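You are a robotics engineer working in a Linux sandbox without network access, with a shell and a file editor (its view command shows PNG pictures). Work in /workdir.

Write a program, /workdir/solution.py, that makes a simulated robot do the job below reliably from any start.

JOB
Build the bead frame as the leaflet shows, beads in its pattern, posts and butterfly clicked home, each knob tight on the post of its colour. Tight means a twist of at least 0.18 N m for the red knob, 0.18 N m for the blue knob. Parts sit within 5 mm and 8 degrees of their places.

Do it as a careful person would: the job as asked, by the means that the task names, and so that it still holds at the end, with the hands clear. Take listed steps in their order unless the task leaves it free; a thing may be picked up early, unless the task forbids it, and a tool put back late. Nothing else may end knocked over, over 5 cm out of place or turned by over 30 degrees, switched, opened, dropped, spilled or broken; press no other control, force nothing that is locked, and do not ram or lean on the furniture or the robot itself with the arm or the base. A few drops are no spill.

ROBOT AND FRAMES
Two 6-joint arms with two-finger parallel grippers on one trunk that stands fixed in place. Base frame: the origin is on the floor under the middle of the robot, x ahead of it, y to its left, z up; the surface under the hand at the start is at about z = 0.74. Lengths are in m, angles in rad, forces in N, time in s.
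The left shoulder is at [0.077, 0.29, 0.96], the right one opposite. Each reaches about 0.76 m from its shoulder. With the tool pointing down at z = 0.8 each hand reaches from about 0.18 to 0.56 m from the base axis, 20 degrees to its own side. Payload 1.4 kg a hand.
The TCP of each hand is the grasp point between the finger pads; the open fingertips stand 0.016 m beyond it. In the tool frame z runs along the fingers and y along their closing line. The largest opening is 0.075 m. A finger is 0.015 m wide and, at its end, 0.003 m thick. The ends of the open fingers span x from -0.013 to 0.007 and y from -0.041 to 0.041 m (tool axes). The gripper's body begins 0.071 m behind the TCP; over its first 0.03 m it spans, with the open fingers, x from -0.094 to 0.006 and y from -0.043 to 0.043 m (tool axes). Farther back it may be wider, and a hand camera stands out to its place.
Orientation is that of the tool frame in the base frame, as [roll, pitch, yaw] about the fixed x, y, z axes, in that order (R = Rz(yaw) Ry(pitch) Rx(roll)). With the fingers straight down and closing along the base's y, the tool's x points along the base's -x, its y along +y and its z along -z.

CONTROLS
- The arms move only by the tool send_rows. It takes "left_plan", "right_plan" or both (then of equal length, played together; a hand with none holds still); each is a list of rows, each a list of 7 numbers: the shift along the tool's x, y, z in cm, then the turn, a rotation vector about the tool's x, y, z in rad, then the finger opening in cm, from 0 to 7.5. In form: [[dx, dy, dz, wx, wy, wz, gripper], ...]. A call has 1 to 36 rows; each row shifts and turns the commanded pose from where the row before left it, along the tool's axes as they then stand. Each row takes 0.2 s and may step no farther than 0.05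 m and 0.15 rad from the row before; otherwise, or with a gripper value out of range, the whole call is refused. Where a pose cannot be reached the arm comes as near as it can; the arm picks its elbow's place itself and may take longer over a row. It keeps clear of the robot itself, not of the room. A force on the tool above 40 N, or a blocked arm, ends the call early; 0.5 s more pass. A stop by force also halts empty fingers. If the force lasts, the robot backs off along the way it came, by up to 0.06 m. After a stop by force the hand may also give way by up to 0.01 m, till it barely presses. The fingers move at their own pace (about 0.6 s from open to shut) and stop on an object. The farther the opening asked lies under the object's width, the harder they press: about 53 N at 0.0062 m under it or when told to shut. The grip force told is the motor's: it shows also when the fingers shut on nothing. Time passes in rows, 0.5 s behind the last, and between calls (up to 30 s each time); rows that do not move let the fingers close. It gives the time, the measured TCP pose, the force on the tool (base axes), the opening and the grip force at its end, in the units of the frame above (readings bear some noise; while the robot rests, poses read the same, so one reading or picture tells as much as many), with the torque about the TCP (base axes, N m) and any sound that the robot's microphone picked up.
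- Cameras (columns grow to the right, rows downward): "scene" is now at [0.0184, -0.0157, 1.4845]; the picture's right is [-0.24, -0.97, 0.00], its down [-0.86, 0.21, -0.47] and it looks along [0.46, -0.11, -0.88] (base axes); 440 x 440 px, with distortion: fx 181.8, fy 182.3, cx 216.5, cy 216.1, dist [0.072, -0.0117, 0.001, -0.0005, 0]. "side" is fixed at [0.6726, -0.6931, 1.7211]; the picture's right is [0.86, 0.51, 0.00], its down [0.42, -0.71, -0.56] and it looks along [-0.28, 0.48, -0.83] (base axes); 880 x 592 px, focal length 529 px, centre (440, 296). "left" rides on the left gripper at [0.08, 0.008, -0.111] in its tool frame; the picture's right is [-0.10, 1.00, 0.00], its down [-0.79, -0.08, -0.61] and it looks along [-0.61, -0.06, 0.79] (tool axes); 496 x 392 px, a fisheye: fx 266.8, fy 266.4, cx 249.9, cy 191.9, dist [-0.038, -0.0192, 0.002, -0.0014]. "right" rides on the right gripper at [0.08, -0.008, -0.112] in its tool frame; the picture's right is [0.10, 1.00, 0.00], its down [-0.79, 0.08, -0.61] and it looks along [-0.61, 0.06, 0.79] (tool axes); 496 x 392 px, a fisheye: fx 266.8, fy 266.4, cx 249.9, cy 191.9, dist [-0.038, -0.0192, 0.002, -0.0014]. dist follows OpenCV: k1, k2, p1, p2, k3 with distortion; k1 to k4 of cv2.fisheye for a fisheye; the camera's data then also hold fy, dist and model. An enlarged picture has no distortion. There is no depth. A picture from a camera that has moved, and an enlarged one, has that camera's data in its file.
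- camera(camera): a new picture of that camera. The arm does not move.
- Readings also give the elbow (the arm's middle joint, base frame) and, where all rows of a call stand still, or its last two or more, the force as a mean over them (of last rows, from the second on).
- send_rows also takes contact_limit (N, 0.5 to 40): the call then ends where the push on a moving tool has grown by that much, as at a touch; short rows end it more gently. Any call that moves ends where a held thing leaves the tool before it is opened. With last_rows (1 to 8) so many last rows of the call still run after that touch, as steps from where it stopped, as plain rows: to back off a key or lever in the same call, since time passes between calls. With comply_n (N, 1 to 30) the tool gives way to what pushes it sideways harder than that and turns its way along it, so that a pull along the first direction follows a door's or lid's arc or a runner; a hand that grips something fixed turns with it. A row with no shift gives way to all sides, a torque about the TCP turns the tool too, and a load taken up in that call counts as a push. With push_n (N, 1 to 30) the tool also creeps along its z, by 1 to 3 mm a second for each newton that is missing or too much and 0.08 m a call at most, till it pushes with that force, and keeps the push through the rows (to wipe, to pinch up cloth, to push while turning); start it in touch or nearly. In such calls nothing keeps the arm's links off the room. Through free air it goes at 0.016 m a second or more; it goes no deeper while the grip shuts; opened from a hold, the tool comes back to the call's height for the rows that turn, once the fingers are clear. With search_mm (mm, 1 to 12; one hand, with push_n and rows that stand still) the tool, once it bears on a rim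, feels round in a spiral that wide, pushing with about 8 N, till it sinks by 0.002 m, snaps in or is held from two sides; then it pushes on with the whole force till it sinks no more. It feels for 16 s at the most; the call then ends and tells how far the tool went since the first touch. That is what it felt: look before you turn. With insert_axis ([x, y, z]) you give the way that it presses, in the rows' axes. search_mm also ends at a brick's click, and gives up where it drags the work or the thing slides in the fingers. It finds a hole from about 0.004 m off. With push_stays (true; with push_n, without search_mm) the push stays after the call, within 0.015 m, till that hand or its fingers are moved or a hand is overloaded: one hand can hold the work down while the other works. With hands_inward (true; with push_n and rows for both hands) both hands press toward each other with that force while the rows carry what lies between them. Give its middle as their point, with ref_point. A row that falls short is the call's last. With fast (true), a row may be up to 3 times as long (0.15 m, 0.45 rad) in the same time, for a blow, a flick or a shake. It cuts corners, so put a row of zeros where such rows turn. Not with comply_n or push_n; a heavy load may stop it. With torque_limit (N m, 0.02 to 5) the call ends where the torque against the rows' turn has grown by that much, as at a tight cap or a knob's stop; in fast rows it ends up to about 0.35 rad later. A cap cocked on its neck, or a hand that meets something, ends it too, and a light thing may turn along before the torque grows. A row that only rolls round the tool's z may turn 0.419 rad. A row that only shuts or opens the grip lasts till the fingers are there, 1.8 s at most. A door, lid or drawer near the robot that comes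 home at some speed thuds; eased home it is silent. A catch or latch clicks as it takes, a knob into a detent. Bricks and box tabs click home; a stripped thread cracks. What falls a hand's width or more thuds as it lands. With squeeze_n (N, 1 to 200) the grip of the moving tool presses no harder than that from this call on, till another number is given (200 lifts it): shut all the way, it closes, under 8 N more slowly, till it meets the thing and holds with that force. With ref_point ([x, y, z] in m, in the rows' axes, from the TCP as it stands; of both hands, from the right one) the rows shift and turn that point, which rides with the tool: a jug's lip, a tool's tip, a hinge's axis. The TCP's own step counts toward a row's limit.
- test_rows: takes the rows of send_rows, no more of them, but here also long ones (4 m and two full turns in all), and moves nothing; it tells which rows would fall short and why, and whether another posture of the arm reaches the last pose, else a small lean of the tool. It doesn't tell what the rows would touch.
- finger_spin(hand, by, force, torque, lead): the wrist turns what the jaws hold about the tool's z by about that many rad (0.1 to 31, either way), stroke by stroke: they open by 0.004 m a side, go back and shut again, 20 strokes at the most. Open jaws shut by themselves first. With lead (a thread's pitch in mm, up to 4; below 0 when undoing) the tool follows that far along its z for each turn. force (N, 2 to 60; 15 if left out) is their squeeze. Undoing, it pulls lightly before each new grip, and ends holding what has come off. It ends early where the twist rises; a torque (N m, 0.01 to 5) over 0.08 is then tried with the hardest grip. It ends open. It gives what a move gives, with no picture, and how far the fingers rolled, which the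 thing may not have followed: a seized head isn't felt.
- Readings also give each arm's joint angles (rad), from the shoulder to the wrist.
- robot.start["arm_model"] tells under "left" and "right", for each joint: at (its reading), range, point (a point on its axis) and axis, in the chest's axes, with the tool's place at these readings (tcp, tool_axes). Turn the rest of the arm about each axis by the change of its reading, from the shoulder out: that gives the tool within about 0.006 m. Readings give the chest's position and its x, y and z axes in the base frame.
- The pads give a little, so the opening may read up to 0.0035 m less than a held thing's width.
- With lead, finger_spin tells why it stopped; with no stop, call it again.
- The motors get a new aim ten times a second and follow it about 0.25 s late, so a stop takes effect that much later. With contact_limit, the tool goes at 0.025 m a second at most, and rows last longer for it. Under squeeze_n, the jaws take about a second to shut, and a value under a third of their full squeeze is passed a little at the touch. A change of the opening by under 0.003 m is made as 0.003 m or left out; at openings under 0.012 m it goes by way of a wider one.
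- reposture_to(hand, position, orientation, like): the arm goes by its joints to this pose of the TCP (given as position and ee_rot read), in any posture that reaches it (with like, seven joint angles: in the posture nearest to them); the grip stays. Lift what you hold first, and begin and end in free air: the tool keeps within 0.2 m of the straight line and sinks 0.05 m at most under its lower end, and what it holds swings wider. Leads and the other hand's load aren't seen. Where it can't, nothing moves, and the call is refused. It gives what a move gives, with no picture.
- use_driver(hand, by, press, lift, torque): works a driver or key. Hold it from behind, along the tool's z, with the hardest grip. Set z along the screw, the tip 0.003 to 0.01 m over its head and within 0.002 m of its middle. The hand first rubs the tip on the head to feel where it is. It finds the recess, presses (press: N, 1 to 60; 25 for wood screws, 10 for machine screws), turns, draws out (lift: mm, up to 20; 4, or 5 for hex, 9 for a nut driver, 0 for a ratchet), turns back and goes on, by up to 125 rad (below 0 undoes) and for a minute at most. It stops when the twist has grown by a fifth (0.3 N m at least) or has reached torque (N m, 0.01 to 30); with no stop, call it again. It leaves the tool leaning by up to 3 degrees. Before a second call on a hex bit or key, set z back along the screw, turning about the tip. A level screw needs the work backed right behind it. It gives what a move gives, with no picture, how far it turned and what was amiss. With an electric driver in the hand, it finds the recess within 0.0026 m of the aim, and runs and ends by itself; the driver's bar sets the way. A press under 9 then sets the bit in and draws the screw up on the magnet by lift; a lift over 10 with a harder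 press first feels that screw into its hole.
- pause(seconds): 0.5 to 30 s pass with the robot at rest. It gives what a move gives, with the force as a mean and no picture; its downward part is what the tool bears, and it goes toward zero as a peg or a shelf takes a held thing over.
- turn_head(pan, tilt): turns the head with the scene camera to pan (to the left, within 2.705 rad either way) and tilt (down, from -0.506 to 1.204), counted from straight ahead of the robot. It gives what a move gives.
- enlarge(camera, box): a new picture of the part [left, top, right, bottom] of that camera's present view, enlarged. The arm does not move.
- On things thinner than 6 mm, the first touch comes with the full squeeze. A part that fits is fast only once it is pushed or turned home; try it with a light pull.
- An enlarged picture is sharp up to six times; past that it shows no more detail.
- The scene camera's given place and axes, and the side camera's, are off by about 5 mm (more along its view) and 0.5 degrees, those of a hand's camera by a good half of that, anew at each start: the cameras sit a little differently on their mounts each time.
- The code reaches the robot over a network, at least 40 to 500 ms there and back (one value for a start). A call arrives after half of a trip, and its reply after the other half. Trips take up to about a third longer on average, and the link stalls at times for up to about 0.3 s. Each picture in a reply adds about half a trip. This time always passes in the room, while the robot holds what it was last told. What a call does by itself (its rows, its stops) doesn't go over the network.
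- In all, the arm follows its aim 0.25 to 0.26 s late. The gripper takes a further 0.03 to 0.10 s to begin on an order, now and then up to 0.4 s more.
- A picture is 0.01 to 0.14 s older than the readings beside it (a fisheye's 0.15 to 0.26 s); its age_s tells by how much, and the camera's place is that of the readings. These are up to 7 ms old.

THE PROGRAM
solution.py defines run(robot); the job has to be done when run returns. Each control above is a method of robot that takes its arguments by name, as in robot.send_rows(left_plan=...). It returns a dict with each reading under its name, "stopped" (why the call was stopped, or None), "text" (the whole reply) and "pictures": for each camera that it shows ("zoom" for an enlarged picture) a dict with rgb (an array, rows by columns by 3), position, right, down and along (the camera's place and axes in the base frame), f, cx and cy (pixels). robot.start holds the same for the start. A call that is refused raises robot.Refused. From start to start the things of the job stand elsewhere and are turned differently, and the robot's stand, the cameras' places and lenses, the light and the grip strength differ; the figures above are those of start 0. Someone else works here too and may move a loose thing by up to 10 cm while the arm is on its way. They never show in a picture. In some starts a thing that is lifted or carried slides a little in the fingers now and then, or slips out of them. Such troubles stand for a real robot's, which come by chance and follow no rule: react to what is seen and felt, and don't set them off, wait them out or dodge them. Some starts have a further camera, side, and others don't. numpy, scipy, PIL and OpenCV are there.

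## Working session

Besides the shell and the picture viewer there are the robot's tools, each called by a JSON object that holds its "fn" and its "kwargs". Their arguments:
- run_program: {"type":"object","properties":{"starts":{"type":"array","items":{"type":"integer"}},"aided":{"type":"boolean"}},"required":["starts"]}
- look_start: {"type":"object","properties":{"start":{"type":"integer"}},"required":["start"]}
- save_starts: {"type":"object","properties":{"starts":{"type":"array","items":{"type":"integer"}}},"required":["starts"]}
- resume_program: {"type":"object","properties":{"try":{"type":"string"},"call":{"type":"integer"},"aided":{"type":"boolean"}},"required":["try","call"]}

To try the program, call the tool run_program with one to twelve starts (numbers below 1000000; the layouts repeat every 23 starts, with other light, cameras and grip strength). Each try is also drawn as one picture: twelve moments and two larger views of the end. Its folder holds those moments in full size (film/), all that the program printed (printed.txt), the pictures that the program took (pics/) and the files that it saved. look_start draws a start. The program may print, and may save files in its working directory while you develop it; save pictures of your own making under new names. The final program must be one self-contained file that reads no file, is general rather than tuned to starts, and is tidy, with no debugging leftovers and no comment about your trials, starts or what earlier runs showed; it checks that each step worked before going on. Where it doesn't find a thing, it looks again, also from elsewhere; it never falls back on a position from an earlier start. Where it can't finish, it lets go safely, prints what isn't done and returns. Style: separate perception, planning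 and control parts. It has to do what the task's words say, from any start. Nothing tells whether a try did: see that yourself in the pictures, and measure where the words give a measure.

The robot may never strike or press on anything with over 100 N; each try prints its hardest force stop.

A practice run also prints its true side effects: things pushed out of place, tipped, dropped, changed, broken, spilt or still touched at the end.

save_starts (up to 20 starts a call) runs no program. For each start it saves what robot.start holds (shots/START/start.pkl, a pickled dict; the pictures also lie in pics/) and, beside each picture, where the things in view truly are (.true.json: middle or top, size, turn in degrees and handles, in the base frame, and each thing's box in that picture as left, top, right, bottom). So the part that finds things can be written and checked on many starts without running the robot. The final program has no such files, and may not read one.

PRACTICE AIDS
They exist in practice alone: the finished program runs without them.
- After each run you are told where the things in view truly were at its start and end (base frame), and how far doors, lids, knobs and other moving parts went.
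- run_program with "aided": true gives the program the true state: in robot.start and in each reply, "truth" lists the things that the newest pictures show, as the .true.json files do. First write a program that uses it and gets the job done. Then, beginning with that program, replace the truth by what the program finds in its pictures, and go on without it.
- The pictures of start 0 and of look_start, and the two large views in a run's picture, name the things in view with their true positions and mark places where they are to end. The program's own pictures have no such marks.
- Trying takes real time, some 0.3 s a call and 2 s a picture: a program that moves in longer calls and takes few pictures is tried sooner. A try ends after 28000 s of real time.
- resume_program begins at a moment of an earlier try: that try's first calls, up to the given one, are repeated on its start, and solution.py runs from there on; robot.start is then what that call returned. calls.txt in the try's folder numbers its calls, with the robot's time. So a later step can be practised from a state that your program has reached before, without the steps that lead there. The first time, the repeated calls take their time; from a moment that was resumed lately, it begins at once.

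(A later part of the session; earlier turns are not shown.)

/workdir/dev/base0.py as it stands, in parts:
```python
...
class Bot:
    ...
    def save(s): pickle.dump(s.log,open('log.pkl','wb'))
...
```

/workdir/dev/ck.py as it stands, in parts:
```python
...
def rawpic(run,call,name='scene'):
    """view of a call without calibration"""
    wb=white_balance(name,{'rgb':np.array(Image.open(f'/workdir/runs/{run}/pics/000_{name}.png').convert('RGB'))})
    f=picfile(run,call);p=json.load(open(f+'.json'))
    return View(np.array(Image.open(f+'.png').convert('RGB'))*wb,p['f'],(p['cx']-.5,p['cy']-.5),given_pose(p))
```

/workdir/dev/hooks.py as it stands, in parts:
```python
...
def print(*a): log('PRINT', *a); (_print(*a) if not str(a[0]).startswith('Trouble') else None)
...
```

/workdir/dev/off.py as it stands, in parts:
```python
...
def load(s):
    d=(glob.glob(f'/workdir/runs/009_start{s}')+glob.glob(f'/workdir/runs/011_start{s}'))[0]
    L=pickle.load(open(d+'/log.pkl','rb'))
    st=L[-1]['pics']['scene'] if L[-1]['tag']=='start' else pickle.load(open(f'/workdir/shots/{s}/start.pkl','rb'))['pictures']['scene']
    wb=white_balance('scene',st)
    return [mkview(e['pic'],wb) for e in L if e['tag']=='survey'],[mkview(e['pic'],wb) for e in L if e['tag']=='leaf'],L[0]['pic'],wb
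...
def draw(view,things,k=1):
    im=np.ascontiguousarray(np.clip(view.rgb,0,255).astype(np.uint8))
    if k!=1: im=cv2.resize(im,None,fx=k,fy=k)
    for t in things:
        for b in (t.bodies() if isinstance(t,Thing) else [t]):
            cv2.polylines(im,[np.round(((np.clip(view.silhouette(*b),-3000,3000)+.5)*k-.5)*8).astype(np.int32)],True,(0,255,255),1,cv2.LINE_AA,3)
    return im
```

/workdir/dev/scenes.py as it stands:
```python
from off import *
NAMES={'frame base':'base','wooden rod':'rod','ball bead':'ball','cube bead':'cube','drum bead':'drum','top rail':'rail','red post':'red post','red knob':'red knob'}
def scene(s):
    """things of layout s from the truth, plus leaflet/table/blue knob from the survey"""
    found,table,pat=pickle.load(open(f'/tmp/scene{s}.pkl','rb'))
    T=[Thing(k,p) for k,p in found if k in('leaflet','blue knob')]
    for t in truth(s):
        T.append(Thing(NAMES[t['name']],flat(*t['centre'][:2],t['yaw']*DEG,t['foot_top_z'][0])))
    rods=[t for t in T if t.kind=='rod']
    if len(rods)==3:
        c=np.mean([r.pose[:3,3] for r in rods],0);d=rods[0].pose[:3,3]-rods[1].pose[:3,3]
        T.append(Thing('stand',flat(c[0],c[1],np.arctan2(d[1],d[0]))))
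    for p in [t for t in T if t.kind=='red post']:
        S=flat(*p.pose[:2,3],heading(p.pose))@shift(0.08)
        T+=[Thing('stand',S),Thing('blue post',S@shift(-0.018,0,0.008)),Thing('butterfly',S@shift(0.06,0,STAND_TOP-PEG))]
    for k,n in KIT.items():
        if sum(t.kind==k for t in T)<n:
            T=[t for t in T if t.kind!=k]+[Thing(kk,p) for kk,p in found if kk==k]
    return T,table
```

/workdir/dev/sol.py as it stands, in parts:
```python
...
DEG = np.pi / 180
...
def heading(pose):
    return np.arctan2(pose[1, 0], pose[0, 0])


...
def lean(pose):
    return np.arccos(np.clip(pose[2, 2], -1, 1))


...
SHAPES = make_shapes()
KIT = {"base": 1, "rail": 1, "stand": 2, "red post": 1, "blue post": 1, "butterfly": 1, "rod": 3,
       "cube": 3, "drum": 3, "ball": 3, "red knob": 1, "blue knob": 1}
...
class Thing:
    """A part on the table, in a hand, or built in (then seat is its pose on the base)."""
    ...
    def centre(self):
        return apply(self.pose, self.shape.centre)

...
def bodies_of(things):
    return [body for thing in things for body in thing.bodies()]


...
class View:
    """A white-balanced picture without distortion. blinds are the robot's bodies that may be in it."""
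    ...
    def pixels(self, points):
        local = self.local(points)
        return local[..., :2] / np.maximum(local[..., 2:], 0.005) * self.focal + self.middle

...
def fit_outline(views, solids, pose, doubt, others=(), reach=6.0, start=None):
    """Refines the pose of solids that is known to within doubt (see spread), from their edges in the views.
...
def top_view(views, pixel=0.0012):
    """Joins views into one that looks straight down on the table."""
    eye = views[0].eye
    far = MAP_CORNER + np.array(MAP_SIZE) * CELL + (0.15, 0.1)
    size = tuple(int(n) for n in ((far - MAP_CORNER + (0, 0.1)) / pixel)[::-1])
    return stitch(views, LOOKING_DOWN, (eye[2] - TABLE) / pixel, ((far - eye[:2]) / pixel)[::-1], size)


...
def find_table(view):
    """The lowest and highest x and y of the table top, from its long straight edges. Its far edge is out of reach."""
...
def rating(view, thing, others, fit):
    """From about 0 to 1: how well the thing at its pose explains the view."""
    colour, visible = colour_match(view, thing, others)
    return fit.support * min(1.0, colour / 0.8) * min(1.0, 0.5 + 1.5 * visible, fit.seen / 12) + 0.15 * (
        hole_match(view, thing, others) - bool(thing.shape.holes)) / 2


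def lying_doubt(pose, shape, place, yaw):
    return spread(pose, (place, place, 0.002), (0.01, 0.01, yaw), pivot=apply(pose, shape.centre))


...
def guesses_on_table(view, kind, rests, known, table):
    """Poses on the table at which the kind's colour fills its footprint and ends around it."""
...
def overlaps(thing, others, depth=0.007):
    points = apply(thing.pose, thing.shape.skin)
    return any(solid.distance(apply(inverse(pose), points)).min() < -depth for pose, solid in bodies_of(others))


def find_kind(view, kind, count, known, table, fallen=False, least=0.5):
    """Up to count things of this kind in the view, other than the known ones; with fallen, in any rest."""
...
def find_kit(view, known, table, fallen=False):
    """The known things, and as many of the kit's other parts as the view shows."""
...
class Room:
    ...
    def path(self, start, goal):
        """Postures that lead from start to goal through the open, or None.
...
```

{"fn": "run_program", "kwargs": {"starts": [103,107,101,104]}}

```text
start 103: the program ran to its end; ended at 1101 s after 677 calls; force stops 0; side effects: none; picture: runs/039_start103/film.png
truly, at the start (base frame, m): frame base middle [0.52, -0.086, 0.762], turned -96.0 degrees; wooden rod middle [0.575, 0.303, 0.827], turned 177.0 degrees; wooden rod middle [0.571, 0.238, 0.827], turned 177.0 degrees; wooden rod middle [0.568, 0.173, 0.827], turned 177.0 degrees; ball bead middle [0.44, 0.356, 0.757], turned -124.0 degrees; ball bead middle [0.367, 0.057, 0.757], turned 78.0 degrees; ball bead middle [0.47, 0.198, 0.757], turned -95.0 degrees; cube bead middle [0.371, -0.044, 0.757], turned 162.0 degrees; cube bead middle [0.395, 0.438, 0.757], turned 154.0 degrees; cube bead middle [0.283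, -0.106, 0.757], turned -13.0 degrees; drum bead middle [0.383, -0.149, 0.757], turned 107.0 degrees; drum bead middle [0.394, 0.274, 0.757], turned -32.0 degrees; drum bead middle [0.737, 0.282, 0.757], turned -85.0 degrees; top rail middle [0.34, -0.473, 0.754], turned -69.0 degrees; red post middle [0.48, -0.4, 0.843], turned -68.0 degrees; red knob middle [0.77, -0.416, 0.75], turned -33.0 degrees
truly, at the end (base frame, m): frame base middle [0.339, 0.045, 0.762], turned -90.0 degrees; wooden rod middle [0.339, 0.045, 0.842], turned 66.0 degrees; wooden rod middle [0.339, 0.109, 0.842], turned 57.0 degrees; wooden rod middle [0.339, -0.019, 0.842], turned 89.0 degrees; ball bead middle [0.44, 0.356, 0.757], turned -124.0 degrees; ball bead middle [0.376, -0.359, 0.757], turned 144.0 degrees; ball bead middle [0.47, 0.198, 0.757], turned -95.0 degrees; cube bead middle [0.356, 0.358, 0.757], turned -90.0 degrees; cube bead middle [0.395, 0.438, 0.757], turned 154.0 degrees; cube bead middle [0.396, -0.297, 0.757], turned 0.0 degrees; drum bead middle [0.376, -0.219, 0.757], turned -94.0 degrees; drum bead middle [0.396, 0.298, 0.757], turned 31.0 degrees; drum bead middle [0.655, 0.284, 0.757], turned -86.0 degrees; top rail middle [0.339, 0.045, 0.926], turned 90.0 degrees; red post middle [0.339, 0.18, 0.858], turned 0.0 degrees; red knob middle [0.705, -0.375, 0.75], turned -35.0 degrees
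The bead frame is built.

start 107: the program ran to its end; ended at 909 s after 793 calls; force stops 0; side effects: none; picture: runs/039_start107/film.png
truly, at the start (base frame, m): frame base middle [0.47, -0.078, 0.762], turned 89.0 degrees; wooden rod middle [0.564, 0.359, 0.827], turned 175.0 degrees; wooden rod middle [0.558, 0.295, 0.827], turned 175.0 degrees; wooden rod middle [0.553, 0.23, 0.827], turned 175.0 degrees; ball bead middle [0.47, 0.188, 0.757], turned 16.0 degrees; ball bead middle [0.299, -0.141, 0.757], turned -154.0 degrees; ball bead middle [0.324, -0.059, 0.757], turned 122.0 degrees; cube bead middle [0.508, 0.451, 0.757], turned 29.0 degrees; cube bead middle [0.347, 0.05, 0.757], turned -146.0 degrees; cube bead middle [0.301, 0.251, 0.757], turned -139.0 degrees; drum bead middle [0.335, 0.391, 0.757], turned -103.0 degrees; drum bead middle [0.377, 0.14, 0.757], turned -17.0 degrees; drum bead middle [0.421, 0.331, 0.757], turned -60.0 degrees; top rail middle [0.339, -0.35, 0.754], turned -93.0 degrees; red post middle [0.576, -0.333, 0.843], turned -93.0 degrees; red knob middle [0.482, -0.404, 0.75], turned -30.0 degrees
truly, at the end (base frame, m): frame base middle [0.339, 0.003, 0.762], turned 91.0 degrees; wooden rod middle [0.339, 0.067, 0.842], turned -148.0 degrees; wooden rod middle [0.339, 0.003, 0.842], turned -133.0 degrees; wooden rod middle [0.34, -0.061, 0.842], turned 165.0 degrees; ball bead middle [0.47, 0.188, 0.757], turned 16.0 degrees; ball bead middle [0.419, -0.298, 0.757], turned 31.0 degrees; ball bead middle [0.336, 0.316, 0.757], turned -93.0 degrees; cube bead middle [0.508, 0.451, 0.757], turned 29.0 degrees; cube bead middle [0.397, 0.257, 0.757], turned -30.0 degrees; cube bead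 middle [0.301, 0.251, 0.757], turned -139.0 degrees; drum bead middle [0.335, 0.391, 0.757], turned -103.0 degrees; drum bead middle [0.374, 0.457, 0.757], turned 45.0 degrees; drum bead middle [0.421, 0.331, 0.757], turned -60.0 degrees; top rail middle [0.34, 0.003, 0.926], turned 91.0 degrees; red post middle [0.34, -0.132, 0.858], turned -89.0 degrees; red knob middle [0.482, -0.404, 0.75], turned -30.0 degrees
The bead frame is built.

start 101: the program ran to its end; ended at 981 s after 659 calls; force stops 0; side effects: none; picture: runs/039_start101/film.png
truly, at the start (base frame, m): frame base middle [0.533, -0.158, 0.762], turned -92.0 degrees; wooden rod middle [0.566, 0.207, 0.827], turned 176.0 degrees; wooden rod middle [0.562, 0.143, 0.827], turned 176.0 degrees; wooden rod middle [0.558, 0.078, 0.827], turned 176.0 degrees; ball bead middle [0.466, 0.215, 0.757], turned 95.0 degrees; ball bead middle [0.4, -0.011, 0.757], turned 23.0 degrees; ball bead middle [0.32, -0.087, 0.757], turned -142.0 degrees; cube bead middle [0.341, 0.242, 0.757], turned 69.0 degrees; cube bead middle [0.451, 0.099, 0.757], turned -60.0 degrees; cube bead middle [0.754, 0.15, 0.757], turned 131.0 degrees; drum bead middle [0.382, 0.177, 0.757], turned -179.0 degrees; drum bead middle [0.367, 0.099, 0.757], turned 168.0 degrees; drum bead middle [0.412, 0.322, 0.757], turned -15.0 degrees; top rail middle [0.351, -0.381, 0.754], turned -100.0 degrees; red post middle [0.469, -0.461, 0.843], turned -85.0 degrees; red knob middle [0.52, -0.394, 0.75], turned 86.0 degrees
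truly, at the end (base frame, m): frame base middle [0.329, 0.002, 0.762], turned -90.0 degrees; wooden rod middle [0.329, 0.066, 0.842], turned 69.0 degrees; wooden rod middle [0.329, 0.002, 0.842], turned 75.0 degrees; wooden rod middle [0.329, -0.062, 0.842], turned 85.0 degrees; ball bead middle [0.466, 0.215, 0.757], turned 95.0 degrees; ball bead middle [0.459, 0.376, 0.757], turned 22.0 degrees; ball bead middle [0.441, -0.359, 0.757], turned -128.0 degrees; cube bead middle [0.341, 0.242, 0.757], turned 69.0 degrees; cube bead middle [0.451, 0.099, 0.757], turned -60.0 degrees; cube bead middle [0.671, 0.155, 0.757], turned 131.0 degrees; drum bead middle [0.317, 0.357, 0.757], turned -122.0 degrees; drum bead middle [0.321, -0.597, 0.757], turned -175.0 degrees; drum bead middle [0.412, 0.322, 0.757], turned -15.0 degrees; top rail middle [0.33, 0.002, 0.926], turned 90.0 degrees; red post middle [0.33, 0.137, 0.858], turned 0.0 degrees; red knob middle [0.52, -0.394, 0.75], turned 86.0 degrees
The bead frame is built.

start 104: the program ran to its end; ended at 599 s after 386 calls; force stops 0; side effects: none; picture: runs/039_start104/film.png
truly, at the start (base frame, m): frame base middle [0.437, -0.207, 0.762], turned 15.0 degrees; wooden rod middle [0.58, 0.185, 0.827], turned 180.0 degrees; wooden rod middle [0.58, 0.12, 0.827], turned 180.0 degrees; wooden rod middle [0.58, 0.055, 0.827], turned 180.0 degrees; ball bead middle [0.299, 0.271, 0.757], turned 118.0 degrees; ball bead middle [0.482, 0.024, 0.757], turned -126.0 degrees; ball bead middle [0.726, 0.202, 0.757], turned 31.0 degrees; cube bead middle [0.41, 0.138, 0.757], turned -124.0 degrees; cube bead middle [0.427, 0.223, 0.757], turned 11.0 degrees; cube bead middle [0.315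, 0.092, 0.757], turned -54.0 degrees; drum bead middle [0.408, 0.051, 0.757], turned 156.0 degrees; drum bead middle [0.385, 0.295, 0.757], turned 108.0 degrees; drum bead middle [0.493, 0.282, 0.757], turned -111.0 degrees; top rail middle [0.364, -0.551, 0.754], turned -89.0 degrees; red post middle [0.591, -0.386, 0.843], turned -103.0 degrees; red knob middle [0.439, -0.535, 0.75], turned -18.0 degrees
truly, at the end (base frame, m): frame base middle [0.329, -0.024, 0.762], turned 90.0 degrees; wooden rod middle [0.329, -0.088, 0.842], turned -174.0 degrees; wooden rod middle [0.329, -0.024, 0.842], turned -122.0 degrees; wooden rod middle [0.33, 0.04, 0.842], turned 170.0 degrees; ball bead middle [0.299, 0.271, 0.757], turned 118.0 degrees; ball bead middle [0.482, 0.024, 0.757], turned -126.0 degrees; ball bead middle [0.726, 0.202, 0.757], turned 31.0 degrees; cube bead middle [0.401, -0.337, 0.757], turned -120.0 degrees; cube bead middle [0.427, 0.223, 0.757], turned 11.0 degrees; cube bead middle [0.462, -0.278, 0.757], turned 120.0 degrees; drum bead middle [0.461, -0.399, 0.757], turned -109.0 degrees; drum bead middle [0.385, 0.295, 0.757], turned 108.0 degrees; drum bead middle [0.493, 0.282, 0.757], turned -111.0 degrees; top rail middle [0.364, -0.551, 0.754], turned -89.0 degrees; red post middle [0.591, -0.386, 0.843], turned -103.0 degrees; red knob middle [0.439, -0.535, 0.75], turned -18.0 degrees
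Giving up: the same step has failed again and again.
Not built in: red post, blue post, rail, red knob, blue knob, butterfly.
```

```bash
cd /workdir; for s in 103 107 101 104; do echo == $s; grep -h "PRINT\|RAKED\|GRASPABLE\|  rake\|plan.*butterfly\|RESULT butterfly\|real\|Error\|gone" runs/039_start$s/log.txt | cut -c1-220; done
```

```text
== 103
[73 150s]   gone [] new [] missing ['stand', 'butterfly'] base [ 0.5205 -0.0864] -96.3
[204 388s]   gone [] new [] missing ['stand', 'butterfly'] base [ 0.5206 -0.0864] -96.3
[417 723s]   rake drum [0.739 0.288 0.755] 56 [ 0.0367 -0.0006  0.0114]
[430 739s] RAKED drum True [0.657 0.287 0.756]
[536 892s]   rake red knob [ 0.77  -0.416  0.75 ] 62 [ 0.0336 -0.022   0.0045]
[549 908s] RAKED red knob True [ 0.706 -0.376  0.751]
[549 908s] GRASPABLE red knob 0.6522657376901955
[549 908s] GRASPABLE red knob 0.6522657376901955
IndexError: list index out of range
[600 972s] PRINT Trouble: list index out of range.
[610 986s]   gone [] new [('stand', [0.509, -0.473, 0.755], 0, np.float64(0.93)), ('butterfly', [0.532, -0.533, 0.788], 0, np.float64(0.82))] missing [] base [0.3391 0.0444] -90.2
[610 986s]   plan right butterfly [ 0.532 -0.533  0.788] slant 20 cost 0.2 to [ 0.36 -0.46  0.74]
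[635 1032s]   plan right butterfly [ 0.358 -0.46   0.772] slant 25 cost 0.4 to [0.339 0.044 0.925]
[676 1091s] RESULT butterfly (-0.3 -3.1 0.1 | 0.0 0.0 0.0)
[677 1101s] PRINT The bead frame is built.
[677 1101s] real 780 cpu 180
== 107
[74 118s]   gone [] new [] missing [] base [ 0.4702 -0.0769] 89.2
[217 290s]   gone [] new [] missing [] base [ 0.4702 -0.0769] 89.2
[568 650s] PRINT Trouble: the blue knob is not where it was seen.
[579 659s]   gone [] new [] missing [] base [0.3394 0.0038] 90.4
[582 676s] PRINT Trouble: the blue knob is not where it was seen.
[593 684s]   gone [] new [] missing [] base [0.3394 0.0038] 90.4
[606 720s]   rake blue knob [ 0.741 -0.391  0.754] 56 [ 0.0156 -0.0057  0.0086]
[619 730s] RAKED blue knob True [ 0.731 -0.393  0.759]
[627 744s]   rake blue knob [ 0.737 -0.4    0.753] 56 [ 0.021  -0.0079  0.0086]
[640 755s] RAKED blue knob True [ 0.717 -0.393  0.757]
[648 764s]   rake blue knob [ 0.724 -0.401  0.75 ] 53 [ 0.0301 -0.0113  0.0045]
[660 775s] RAKED blue knob True [ 0.685 -0.387  0.75 ]
[714 819s]   plan right butterfly [ 0.569 -0.476  0.788] slant 25 cost 1.5 to [ 0.34 -0.44  0.74]
[739 851s]   plan right butterfly [ 0.341 -0.438  0.771] slant 25 cost 0.7 to [0.342 0.002 0.927]
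[792 901s] RESULT butterfly (0.1 -1.6 -0.5 | 0.0 0.0 0.0)
[793 909s] PRINT The bead frame is built.
[793 909s] real 809 cpu 217
== 101
[78 149s]   gone [('cube', [0.759, 0.154, 0.758])] new [('cube', [0.755, 0.152, 0.758], 0, np.float64(0.51))] missing [] base [ 0.5324 -0.157 ] -91.5
[185 331s]   gone [('cube', [0.755, 0.152, 0.758])] new [('cube', [0.754, 0.152, 0.758], 0, np.float64(0.59))] missing [] base [ 0.5324 -0.157 ] -91.5
[386 634s]   rake cube [0.755 0.153 0.758] 62 [ 0.0283 -0.      0.0155]
[399 649s] RAKED cube True [0.672 0.155 0.759]
[399 649s] GRASPABLE cube 0.6491748769977439
[399 649s] GRASPABLE cube 0.6491748769977439
[419 681s] PRINT Trouble: the red post sticks in its stand.
[429 687s]   gone [('butterfly', [0.48, -0.602, 0.788])] new [('butterfly', [0.496, -0.601, 0.788], 0, np.float64(0.83))] missing [] base [0.329 0.002] -90.0
[585 873s]   plan right butterfly [ 0.496 -0.601  0.788] slant 15 cost 0.2 to [ 0.36 -0.46  0.74]
[610 914s]   plan right butterfly [ 0.358 -0.461  0.77 ] slant 20 cost 0.3 to [ 0.331 -0.     0.927]
[658 971s] RESULT butterfly (-0.4 -0.7 -0.5 | 0.0 0.0 0.0)
[659 981s] PRINT The bead frame is built.
[659 981s] real 735 cpu 165
== 104
[72 136s]   gone [] new [] missing ['stand', 'red post'] base [ 0.4364 -0.209 ] 14.7
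[101 193s] PRINT Trouble: the cube is not where it was seen.
[111 202s]   gone [('cube', [0.314, 0.091, 0.758])] new [('cube', [0.294, 0.006, 0.758], 0, np.float64(1.0))] missing ['stand', 'red post'] base [ 0.4366 -0.209 ] 14.7
[166 294s]   gone [] new [] missing ['stand', 'red post'] base [ 0.4366 -0.209 ] 14.7
[360 565s] GRASPABLE ball 0.6728740659562388
[360 565s] GRASPABLE ball 0.6728740659562388
[360 565s] GRASPABLE ball 0.6728740659562388
[360 565s] PRINT Trouble: no red post can be brought to its place.
[370 574s]   gone [] new [] missing ['stand', 'red post'] base [ 0.3287 -0.0249] 89.9
[370 574s] PRINT Trouble: no red post can be brought to its place.
[378 574s]   gone [] new [] missing ['stand', 'red post'] base [ 0.3287 -0.0249] 89.9
[378 574s] PRINT Trouble: no red post can be brought to its place.
[386 574s]   gone [] new [] missing ['stand', 'red post'] base [ 0.3287 -0.0249] 89.9
[386 574s] PRINT Trouble: no red post can be brought to its place.
[386 574s] PRINT Giving up: the same step has failed again and again.
[386 574s] PRINT Not built in: red post, blue post, rail, red knob, blue knob, butterfly.
[386 574s] real 527 cpu 182
```

```bash
cd /workdir/dev && export PYTHONPATH=.:$PYTHONPATH && cat > t25.py <<'E'
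from ck import *
a=[Image.open(sorted(glob.glob(f'/workdir/runs/039_start{s}/t*_top.jpg'))[0]) for s in (103,104)]
print(a[0].size)
Image.fromarray(np.vstack([np.array(i)[150:700,300:] for i in a])).save('/tmp/m1.png')
E
python3 t25.py
```

```text
(1566, 825)
```

View /tmp/m1.png

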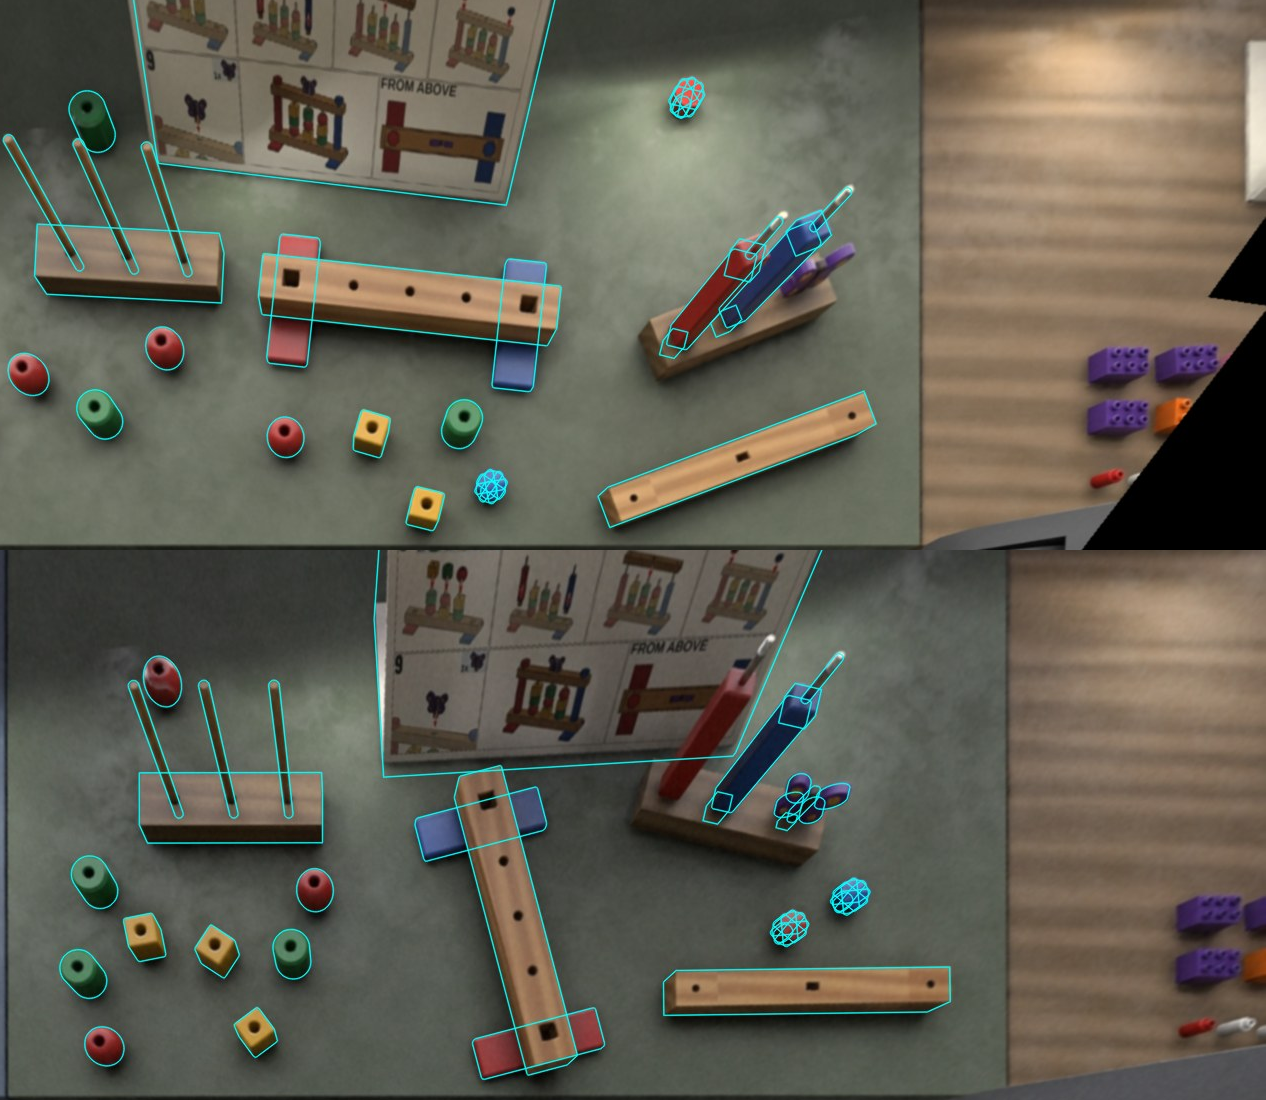

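```bash
cd /workdir/dev && export PYTHONPATH=.:$PYTHONPATH && cat t4.py; head -30 ../runs/039_start104/calls.txt | cut -c1-110; ls -d ../runs/03[2-9]*
```

```text
from off import *
ims=[];stats={}
for s in map(int,sys.argv[1:]):
    sv,lv,full,wb=load(s);t0=time.time()
    top=top_view(sv);table=find_table(top)
    axes=LOOKING_DOWN@turn(X*50*DEG)[:3,:3]
    lf=stitch(lv,axes,1000,(700,350),(1200,650))
    pose,m=find_leaflet(lf);pat,pose=read_pattern(lf,pose)
    known=find_kit(top,[Thing('leaflet',pose)],table);out=''
    for kind,n in KIT.items():
        f=[t for t in known if t.kind==kind]
        out+=f' {kind[:5]}:'+','.join(f'{t.merit*100:.0f}'+('' if lean(t.pose)<.2 else 'L') for t in f)+'?'*(n-len(f))
    print(s,table.ravel().round(2)[[0,1,3]],pose[:2,3].round(2),round(heading(pose)/DEG),round(m,2),pat and ' '.join(''.join(k[0] for k in l) for l in pat),out,round(time.time()-t0))
    if '?' in out or not pat: ims.append(draw(top,known)[150:,100:1350])
    pickle.dump(([(t.kind,t.pose) for t in known],table,pat),open(f'/tmp/scene{s%23}.pkl','wb'))
    for t in known[1:]:
        for sol in t.shape.solids:
            if not sol.colour: continue
            bl=np.random.default_rng(0).dirichlet(np.full(8,.6),300)@sol.bounds;P=apply(t.pose,bl[sol.distance(bl)<-0.002])
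            P=P[~hidden(top.eye,P,[b for b in bodies_of(known) if b[1] is not sol or b[0] is not t.pose],0.002)]
            if len(P)>5:
                x,y=chroma(sample(top.rgb,top.pixels(P)));stats.setdefault((t.kind,sol.colour),[]).append(np.c_[(np.degrees(np.arctan2(y,x))+40)%360-40,np.hypot(x,y)])
for k,v in stats.items():
    v=np.vstack(v);print(k,np.percentile(v[:,0],[2,10,50,90,98]).round(),np.percentile(v[:,1],[2,10,50,90,98]).round(2))
if ims: mont(ims[:6],cols=2,h=450)
1 4.0 s send_rows
2 8.2 s send_rows
3 9.7 s turn_head
4 9.9 s camera
5 10.4 s enlarge
6 10.8 s enlarge
7 13.9 s enlarge
8 14.4 s enlarge
9 16.5 s turn_head
10 16.8 s camera
11 17.2 s enlarge
12 17.6 s enlarge
13 18.1 s enlarge
14 18.5 s enlarge
15 19.0 s enlarge
16 19.4 s enlarge
17 19.8 s enlarge
18 20.3 s enlarge
19 36.2 s enlarge
20 44.8 s send_rows
21 45.1 s enlarge
22 45.5 s enlarge
23 46.0 s enlarge
24 49.9 s send_rows
25 50.2 s enlarge
26 50.6 s enlarge
27 51.1 s enlarge
28 54.1 s send_rows
29 54.4 s enlarge
30 54.8 s enlarge
../runs/032_start3
../runs/033_start3
../runs/034_start0
../runs/035_start48
../runs/035_start49
../runs/035_start59
../runs/035_start66
../runs/036_start24
../runs/036_start32
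../runs/036_start34
../runs/036_start61
../runs/037_start32
../runs/038_start71
../runs/038_start74
../runs/038_start76
../runs/038_start77
../runs/038_start79
../runs/038_start80
../runs/038_start83
../runs/038_start84
../runs/039_start101
../runs/039_start103
../runs/039_start104
../runs/039_start107
```

```bash
cd /workdir/dev && export PYTHONPATH=.:$PYTHONPATH && cat > sv.py <<'E'
"""survey regression: sv.py [starts]; caches top views in /tmp/tops"""
from ck import *
from scenes import scene
os.makedirs('/tmp/tops',exist_ok=True)
def cache():
    for d in sorted(glob.glob('/workdir/runs/0[3-9]*_start*')+glob.glob('/workdir/runs/009_start*')+glob.glob('/workdir/runs/011_start*')):
        run=os.path.basename(d);s=int(run.split('start')[1]);f=f'/tmp/tops/{s}.pkl'
        if os.path.exists(f) or '029'<run<'035': continue
        if run<'012': top=top_view(load(s)[0])
        else:
            L=[l.split() for l in open(d+'/calls.txt')][:60];th=[int(l[0]) for l in L if l[-1]=='turn_head']
            if not th: continue
            try: top=top_view([rawpic(run,th[-1]+2+i) for i in range(8)])
            except Exception as e: print(run,e);continue
        pickle.dump((top.rgb.astype(np.float16),top.focal,top.middle,top.pose,top.valid.astype(np.uint8)),open(f,'wb'))
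def gettop(s):
    rgb,f,m,p,valid=pickle.load(open(f'/tmp/tops/{s}.pkl','rb'));v=View(np.zeros((8,8,3)),f,m,p);v.rgb=rgb.astype(np.float32);v.valid=valid.astype(np.float32);v.size=np.array(rgb.shape[1::-1]);return v
if __name__=='__main__':
    if sys.argv[1:]==['c']: cache();sys.exit()
    S=sorted(int(os.path.basename(f)[:-4]) for f in glob.glob('/tmp/tops/*.pkl'))
    S=S[0::2] if sys.argv[1:]==['a'] else S[1::2] if sys.argv[1:]==['b'] else [int(a) for a in sys.argv[1:]] or S
    for s in S:
        top=gettop(s);T,_=scene(s%23);table=find_table(top);t0=time.time()
        K=find_kit(top,[t for t in T if t.kind=='leaflet'],table);o=[]
        for t in T:
            if t.kind=='leaflet': continue
            m=min((k for k in K if k.kind==t.kind),key=lambda k:np.linalg.norm(k.centre-t.centre),default=None)
            e=m and np.linalg.norm(m.centre-t.centre)
            if m is None or e>.04: o.append(f'{t.kind} MISSING')
            elif e>.02 or abs(m.centre[2]-t.centre[2])>.004: o.append(f'{t.kind} off {e*1000:.0f} dz {(m.centre[2]-t.centre[2])*1000:.0f}')
            elif m.merit<.6: o.append(f'{t.kind} {m.merit:.2f}')
        print(s,o,f'{time.time()-t0:.0f}s',flush=True)
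E
python3 sv.py c; ls /tmp/tops | wc -l; (python3 sv.py a > /tmp/sva.txt 2>&1 &); python3 sv.py b > /tmp/svb.txt 2>&1; sleep 15; sort -n /tmp/sv[ab].txt
```

```text
43
1 ['butterfly 0.53'] 12s
2 ['ball MISSING', 'red post off 10 dz -9', 'stand MISSING', 'blue post off 10 dz -8', 'butterfly MISSING'] 14s
3 [] 14s
4 [] 11s
5 [] 7s
6 ['butterfly 0.55'] 9s
7 ['butterfly 0.59'] 7s
8 ['rail MISSING', 'red post off 11 dz -9', 'stand MISSING', 'blue post off 11 dz -8', 'butterfly MISSING'] 9s
9 [] 12s
10 ['red knob MISSING'] 13s
11 ['red post off 12 dz -9', 'stand MISSING', 'blue post off 11 dz -8', 'butterfly MISSING'] 14s
12 [] 12s
23 [] 10s
24 [] 10s
32 [] 10s
34 ['red post off 17 dz -9', 'stand MISSING', 'blue post off 17 dz -8', 'butterfly off 32 dz -16'] 16s
36 [] 16s
37 [] 12s
38 ['stand 0.58'] 17s
39 [] 15s
40 ['butterfly 0.52'] 18s
41 ['red post off 16 dz -9', 'stand MISSING', 'blue post off 19 dz -8', 'butterfly MISSING'] 13s
42 [] 15s
43 ['red post off 20 dz -1', 'stand off 22 dz -0', 'blue post off 21 dz 0', 'butterfly off 22 dz -0'] 16s
44 [] 17s
45 [] 15s
48 ['blue post MISSING'] 15s
49 [] 15s
59 [] 17s
61 [] 13s
66 ['blue knob off 20 dz 0'] 18s
71 ['red post off 12 dz -9', 'stand MISSING', 'blue post off 11 dz -8', 'butterfly MISSING'] 19s
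74 ['red post off 22 dz -9', 'stand MISSING', 'blue post off 24 dz -8', 'butterfly MISSING'] 16s
76 [] 18s
77 ['blue knob off 22 dz 0', 'red post off 20 dz -9', 'stand MISSING', 'blue post off 22 dz -8', 'butterfly MISSING'] 19s
79 ['red knob MISSING'] 15s
80 ['red post off 16 dz -9', 'red knob off 21 dz 0', 'stand MISSING', 'blue post off 15 dz -8', 'butterfly off 18 dz -16'] 21s
83 [] 16s
84 [] 14s
101 ['cube 0.55'] 19s
103 ['red post off 10 dz -9', 'stand MISSING', 'blue post off 11 dz -8', 'butterfly MISSING'] 18s
104 [] 14s
```

```bash
cd /workdir/dev && export PYTHONPATH=.:$PYTHONPATH && cat > t26.py <<'E'
from sv import *
import sol
for s in map(int,sys.argv[2:]):
    top=gettop(s);T,_=scene(s%23);table=find_table(top);kind=sys.argv[1]
    known=[t for t in T if t.kind=='leaflet']
    for k in KIT:
        if k==kind: break
        known+=find_kind(top,k,KIT[k],known,table,False,.35 if k=='stand' else .5)
    print(s,[t.kind for t in known],'true',[(t.centre[:2].round(3).tolist(),round(heading(t.pose)/DEG)%180) for t in T if t.kind==kind])
    shape=SHAPES[kind];others=bodies_of(known)
    for pose in guesses_on_table(top,kind,[r for r in shape.rests if lean(r)==0],known,table)[::2 if kind in('stand','rail','base') else 1]:
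        fit=fit_outline([top],shape.solids,pose,lying_doubt(pose,shape,.005,.3),others,4.0);t=Thing(kind,fit.pose)
        print('  ',pose[:2,3].round(3),round(heading(pose)/DEG)%180,'->',fit.pose[:2,3].round(3),round(heading(fit.pose)/DEG)%180,f'sup {fit.support:.2f} rating {rating(top,t,others,fit):.2f} overlap {overlaps(t,known)}')
E
python3 t26.py stand 2 11 71 103; python3 t26.py rail 8
```

```text
2 ['leaflet', 'base', 'rail'] true [([0.526, -0.02], 100), ([0.45, -0.655], 105)]
   [ 0.528 -0.018] 99 -> [ 0.529 -0.017] 99 sup 0.89 rating 0.89 overlap False
   [ 0.45  -0.651] 105 -> [ 0.45 -0.65] 105 sup 0.65 rating 0.36 overlap False
   [ 0.507 -0.915] 147 -> [ 0.506 -0.928] 177 sup 0.36 rating 0.36 overlap False
   [ 0.828 -0.915] 90 -> [ 0.826 -0.915] 90 sup 0.19 rating 0.17 overlap False
   [ 0.567 -0.915] 6 -> [ 0.571 -0.926] 0 sup 0.44 rating 0.44 overlap False
11 ['leaflet', 'base', 'rail'] true [([0.571, 0.238], 86), ([0.51, -0.474], 112)]
   [0.573 0.243] 87 -> [0.573 0.242] 87 sup 0.75 rating 0.75 overlap False
   [ 0.51  -0.465] 111 -> [ 0.511 -0.465] 112 sup 0.58 rating 0.38 overlap False
   [0.57  0.135] 90 -> [0.567 0.132] 87 sup 0.37 rating 0.28 overlap True
   [ 0.369 -0.708] 9 -> [ 0.375 -0.721] 3 sup 0.26 rating 0.26 overlap False
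   [ 0.807 -0.708] 174 -> [ 0.8   -0.722] 0 sup 0.43 rating 0.43 overlap False
71 ['leaflet', 'base', 'rail'] true [([0.526, -0.02], 100), ([0.45, -0.655], 105)]
   [ 0.525 -0.012] 99 -> [ 0.527 -0.011] 100 sup 0.89 rating 0.89 overlap False
   [ 0.45  -0.642] 105 -> [ 0.452 -0.642] 105 sup 0.65 rating 0.36 overlap False
   [ 0.756 -0.9  ] 174 -> [ 0.749 -0.914] 0 sup 0.43 rating 0.43 overlap False
   [ 0.405 -0.9  ] 9 -> [ 0.406 -0.912] 7 sup 0.24 rating 0.24 overlap False
   [ 0.546 -0.117] 102 -> [ 0.545 -0.116] 100 sup 0.43 rating 0.30 overlap True
103 ['leaflet', 'base', 'rail'] true [([0.571, 0.238], 86), ([0.51, -0.474], 112)]
   [0.57  0.231] 87 -> [0.572 0.231] 87 sup 0.72 rating 0.72 overlap False
   [ 0.504 -0.474] 111 -> [ 0.507 -0.474] 112 sup 0.69 rating 0.41 overlap False
   [0.567 0.123] 87 -> [0.566 0.123] 87 sup 0.39 rating 0.30 overlap True
   [ 0.36  -0.717] 9 -> [ 0.368 -0.729] 0 sup 0.41 rating 0.41 overlap False
   [ 0.798 -0.717] 174 -> [ 0.791 -0.732] 0 sup 0.43 rating 0.43 overlap False
8 ['leaflet', 'base'] true [([0.24, -0.727], 104)]
   [ 0.474 -0.96 ] 0 -> [ 0.472 -0.963] 0 sup 0.48 rating 0.33 overlap False
   [ 0.657 -0.96 ] 0 -> [ 0.655 -0.964] 0 sup 0.44 rating 0.29 overlap False
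   [ 0.453 -0.765] 96 -> [ 0.457 -0.773] 97 sup 0.28 rating 0.13 overlap False
   [ 0.486 -0.045] 96 -> [ 0.483 -0.045] 94 sup 0.17 rating 0.02 overlap False
```

```bash
cd /workdir/dev && export PYTHONPATH=.:$PYTHONPATH && cat > t27.py <<'E'
from sv import *
ims=[]
for a in sys.argv[1:]:
    s,kind=a.split(':');s=int(s);kind=kind.replace('_',' ')
    top=gettop(s);T,_=scene(s%23);table=find_table(top);K=find_kit(top,[t for t in T if t.kind=='leaflet'],table)
    t=max((t for t in T if t.kind==kind),key=lambda t:min([np.linalg.norm(k.centre-t.centre) for k in K if k.kind==kind]+[9]))
    print(s,table.ravel().round(3),t.centre.round(3),[(k.centre.round(3).tolist(),round(k.merit,2)) for k in K if k.kind==kind])
    c=top.pixels(t.centre).astype(int);im=np.pad(draw(top,K),((200,200),(200,200),(0,0)));ims.append(im[c[1]+20:c[1]+380,c[0]+20:c[0]+380])
ims+=[ims[0]*0]*(-len(ims)%4)
Image.fromarray(np.vstack([np.hstack(ims[i:i+4]) for i in range(0,len(ims),4)])).save('/tmp/m1.png')
E
python3 t27.py 8:rail 2:ball 10:red_knob 79:red_knob 48:blue_post 101:cube 1:butterfly 38:stand
```

```text
8 [ 0.195 -0.951  0.927  0.255] [ 0.24  -0.727  0.754] []
2 [ 0.27  -0.906  0.927  0.3  ] [ 0.241 -0.101  0.758] [([0.325, -0.055, 0.758], np.float64(1.05)), ([0.429, 0.231, 0.758], np.float64(1.05))]
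10 [ 0.198 -0.768  0.927  0.444] [ 0.574 -0.514  0.75 ] []
79 [ 0.192 -0.741  0.927  0.441] [ 0.574 -0.514  0.75 ] []
48 [ 0.198 -0.906  0.927  0.294] [ 0.445 -0.638  0.842] []
101 [ 0.24  -0.756  0.927  0.453] [0.754 0.15  0.758] [([0.343, 0.244, 0.758], np.float64(0.98)), ([0.454, 0.101, 0.758], np.float64(0.88)), ([0.759, 0.154, 0.758], np.float64(0.55))]
1 [ 0.252 -0.714  0.927  0.492] [ 0.595 -0.501  0.788] [([0.6, -0.509, 0.788], np.float64(0.53))]
38 [ 0.243 -0.654  0.927  0.567] [0.558 0.295 0.755] [([0.57, -0.405, 0.755], np.float64(0.74)), ([0.56, 0.308, 0.755], np.float64(0.58))]
```

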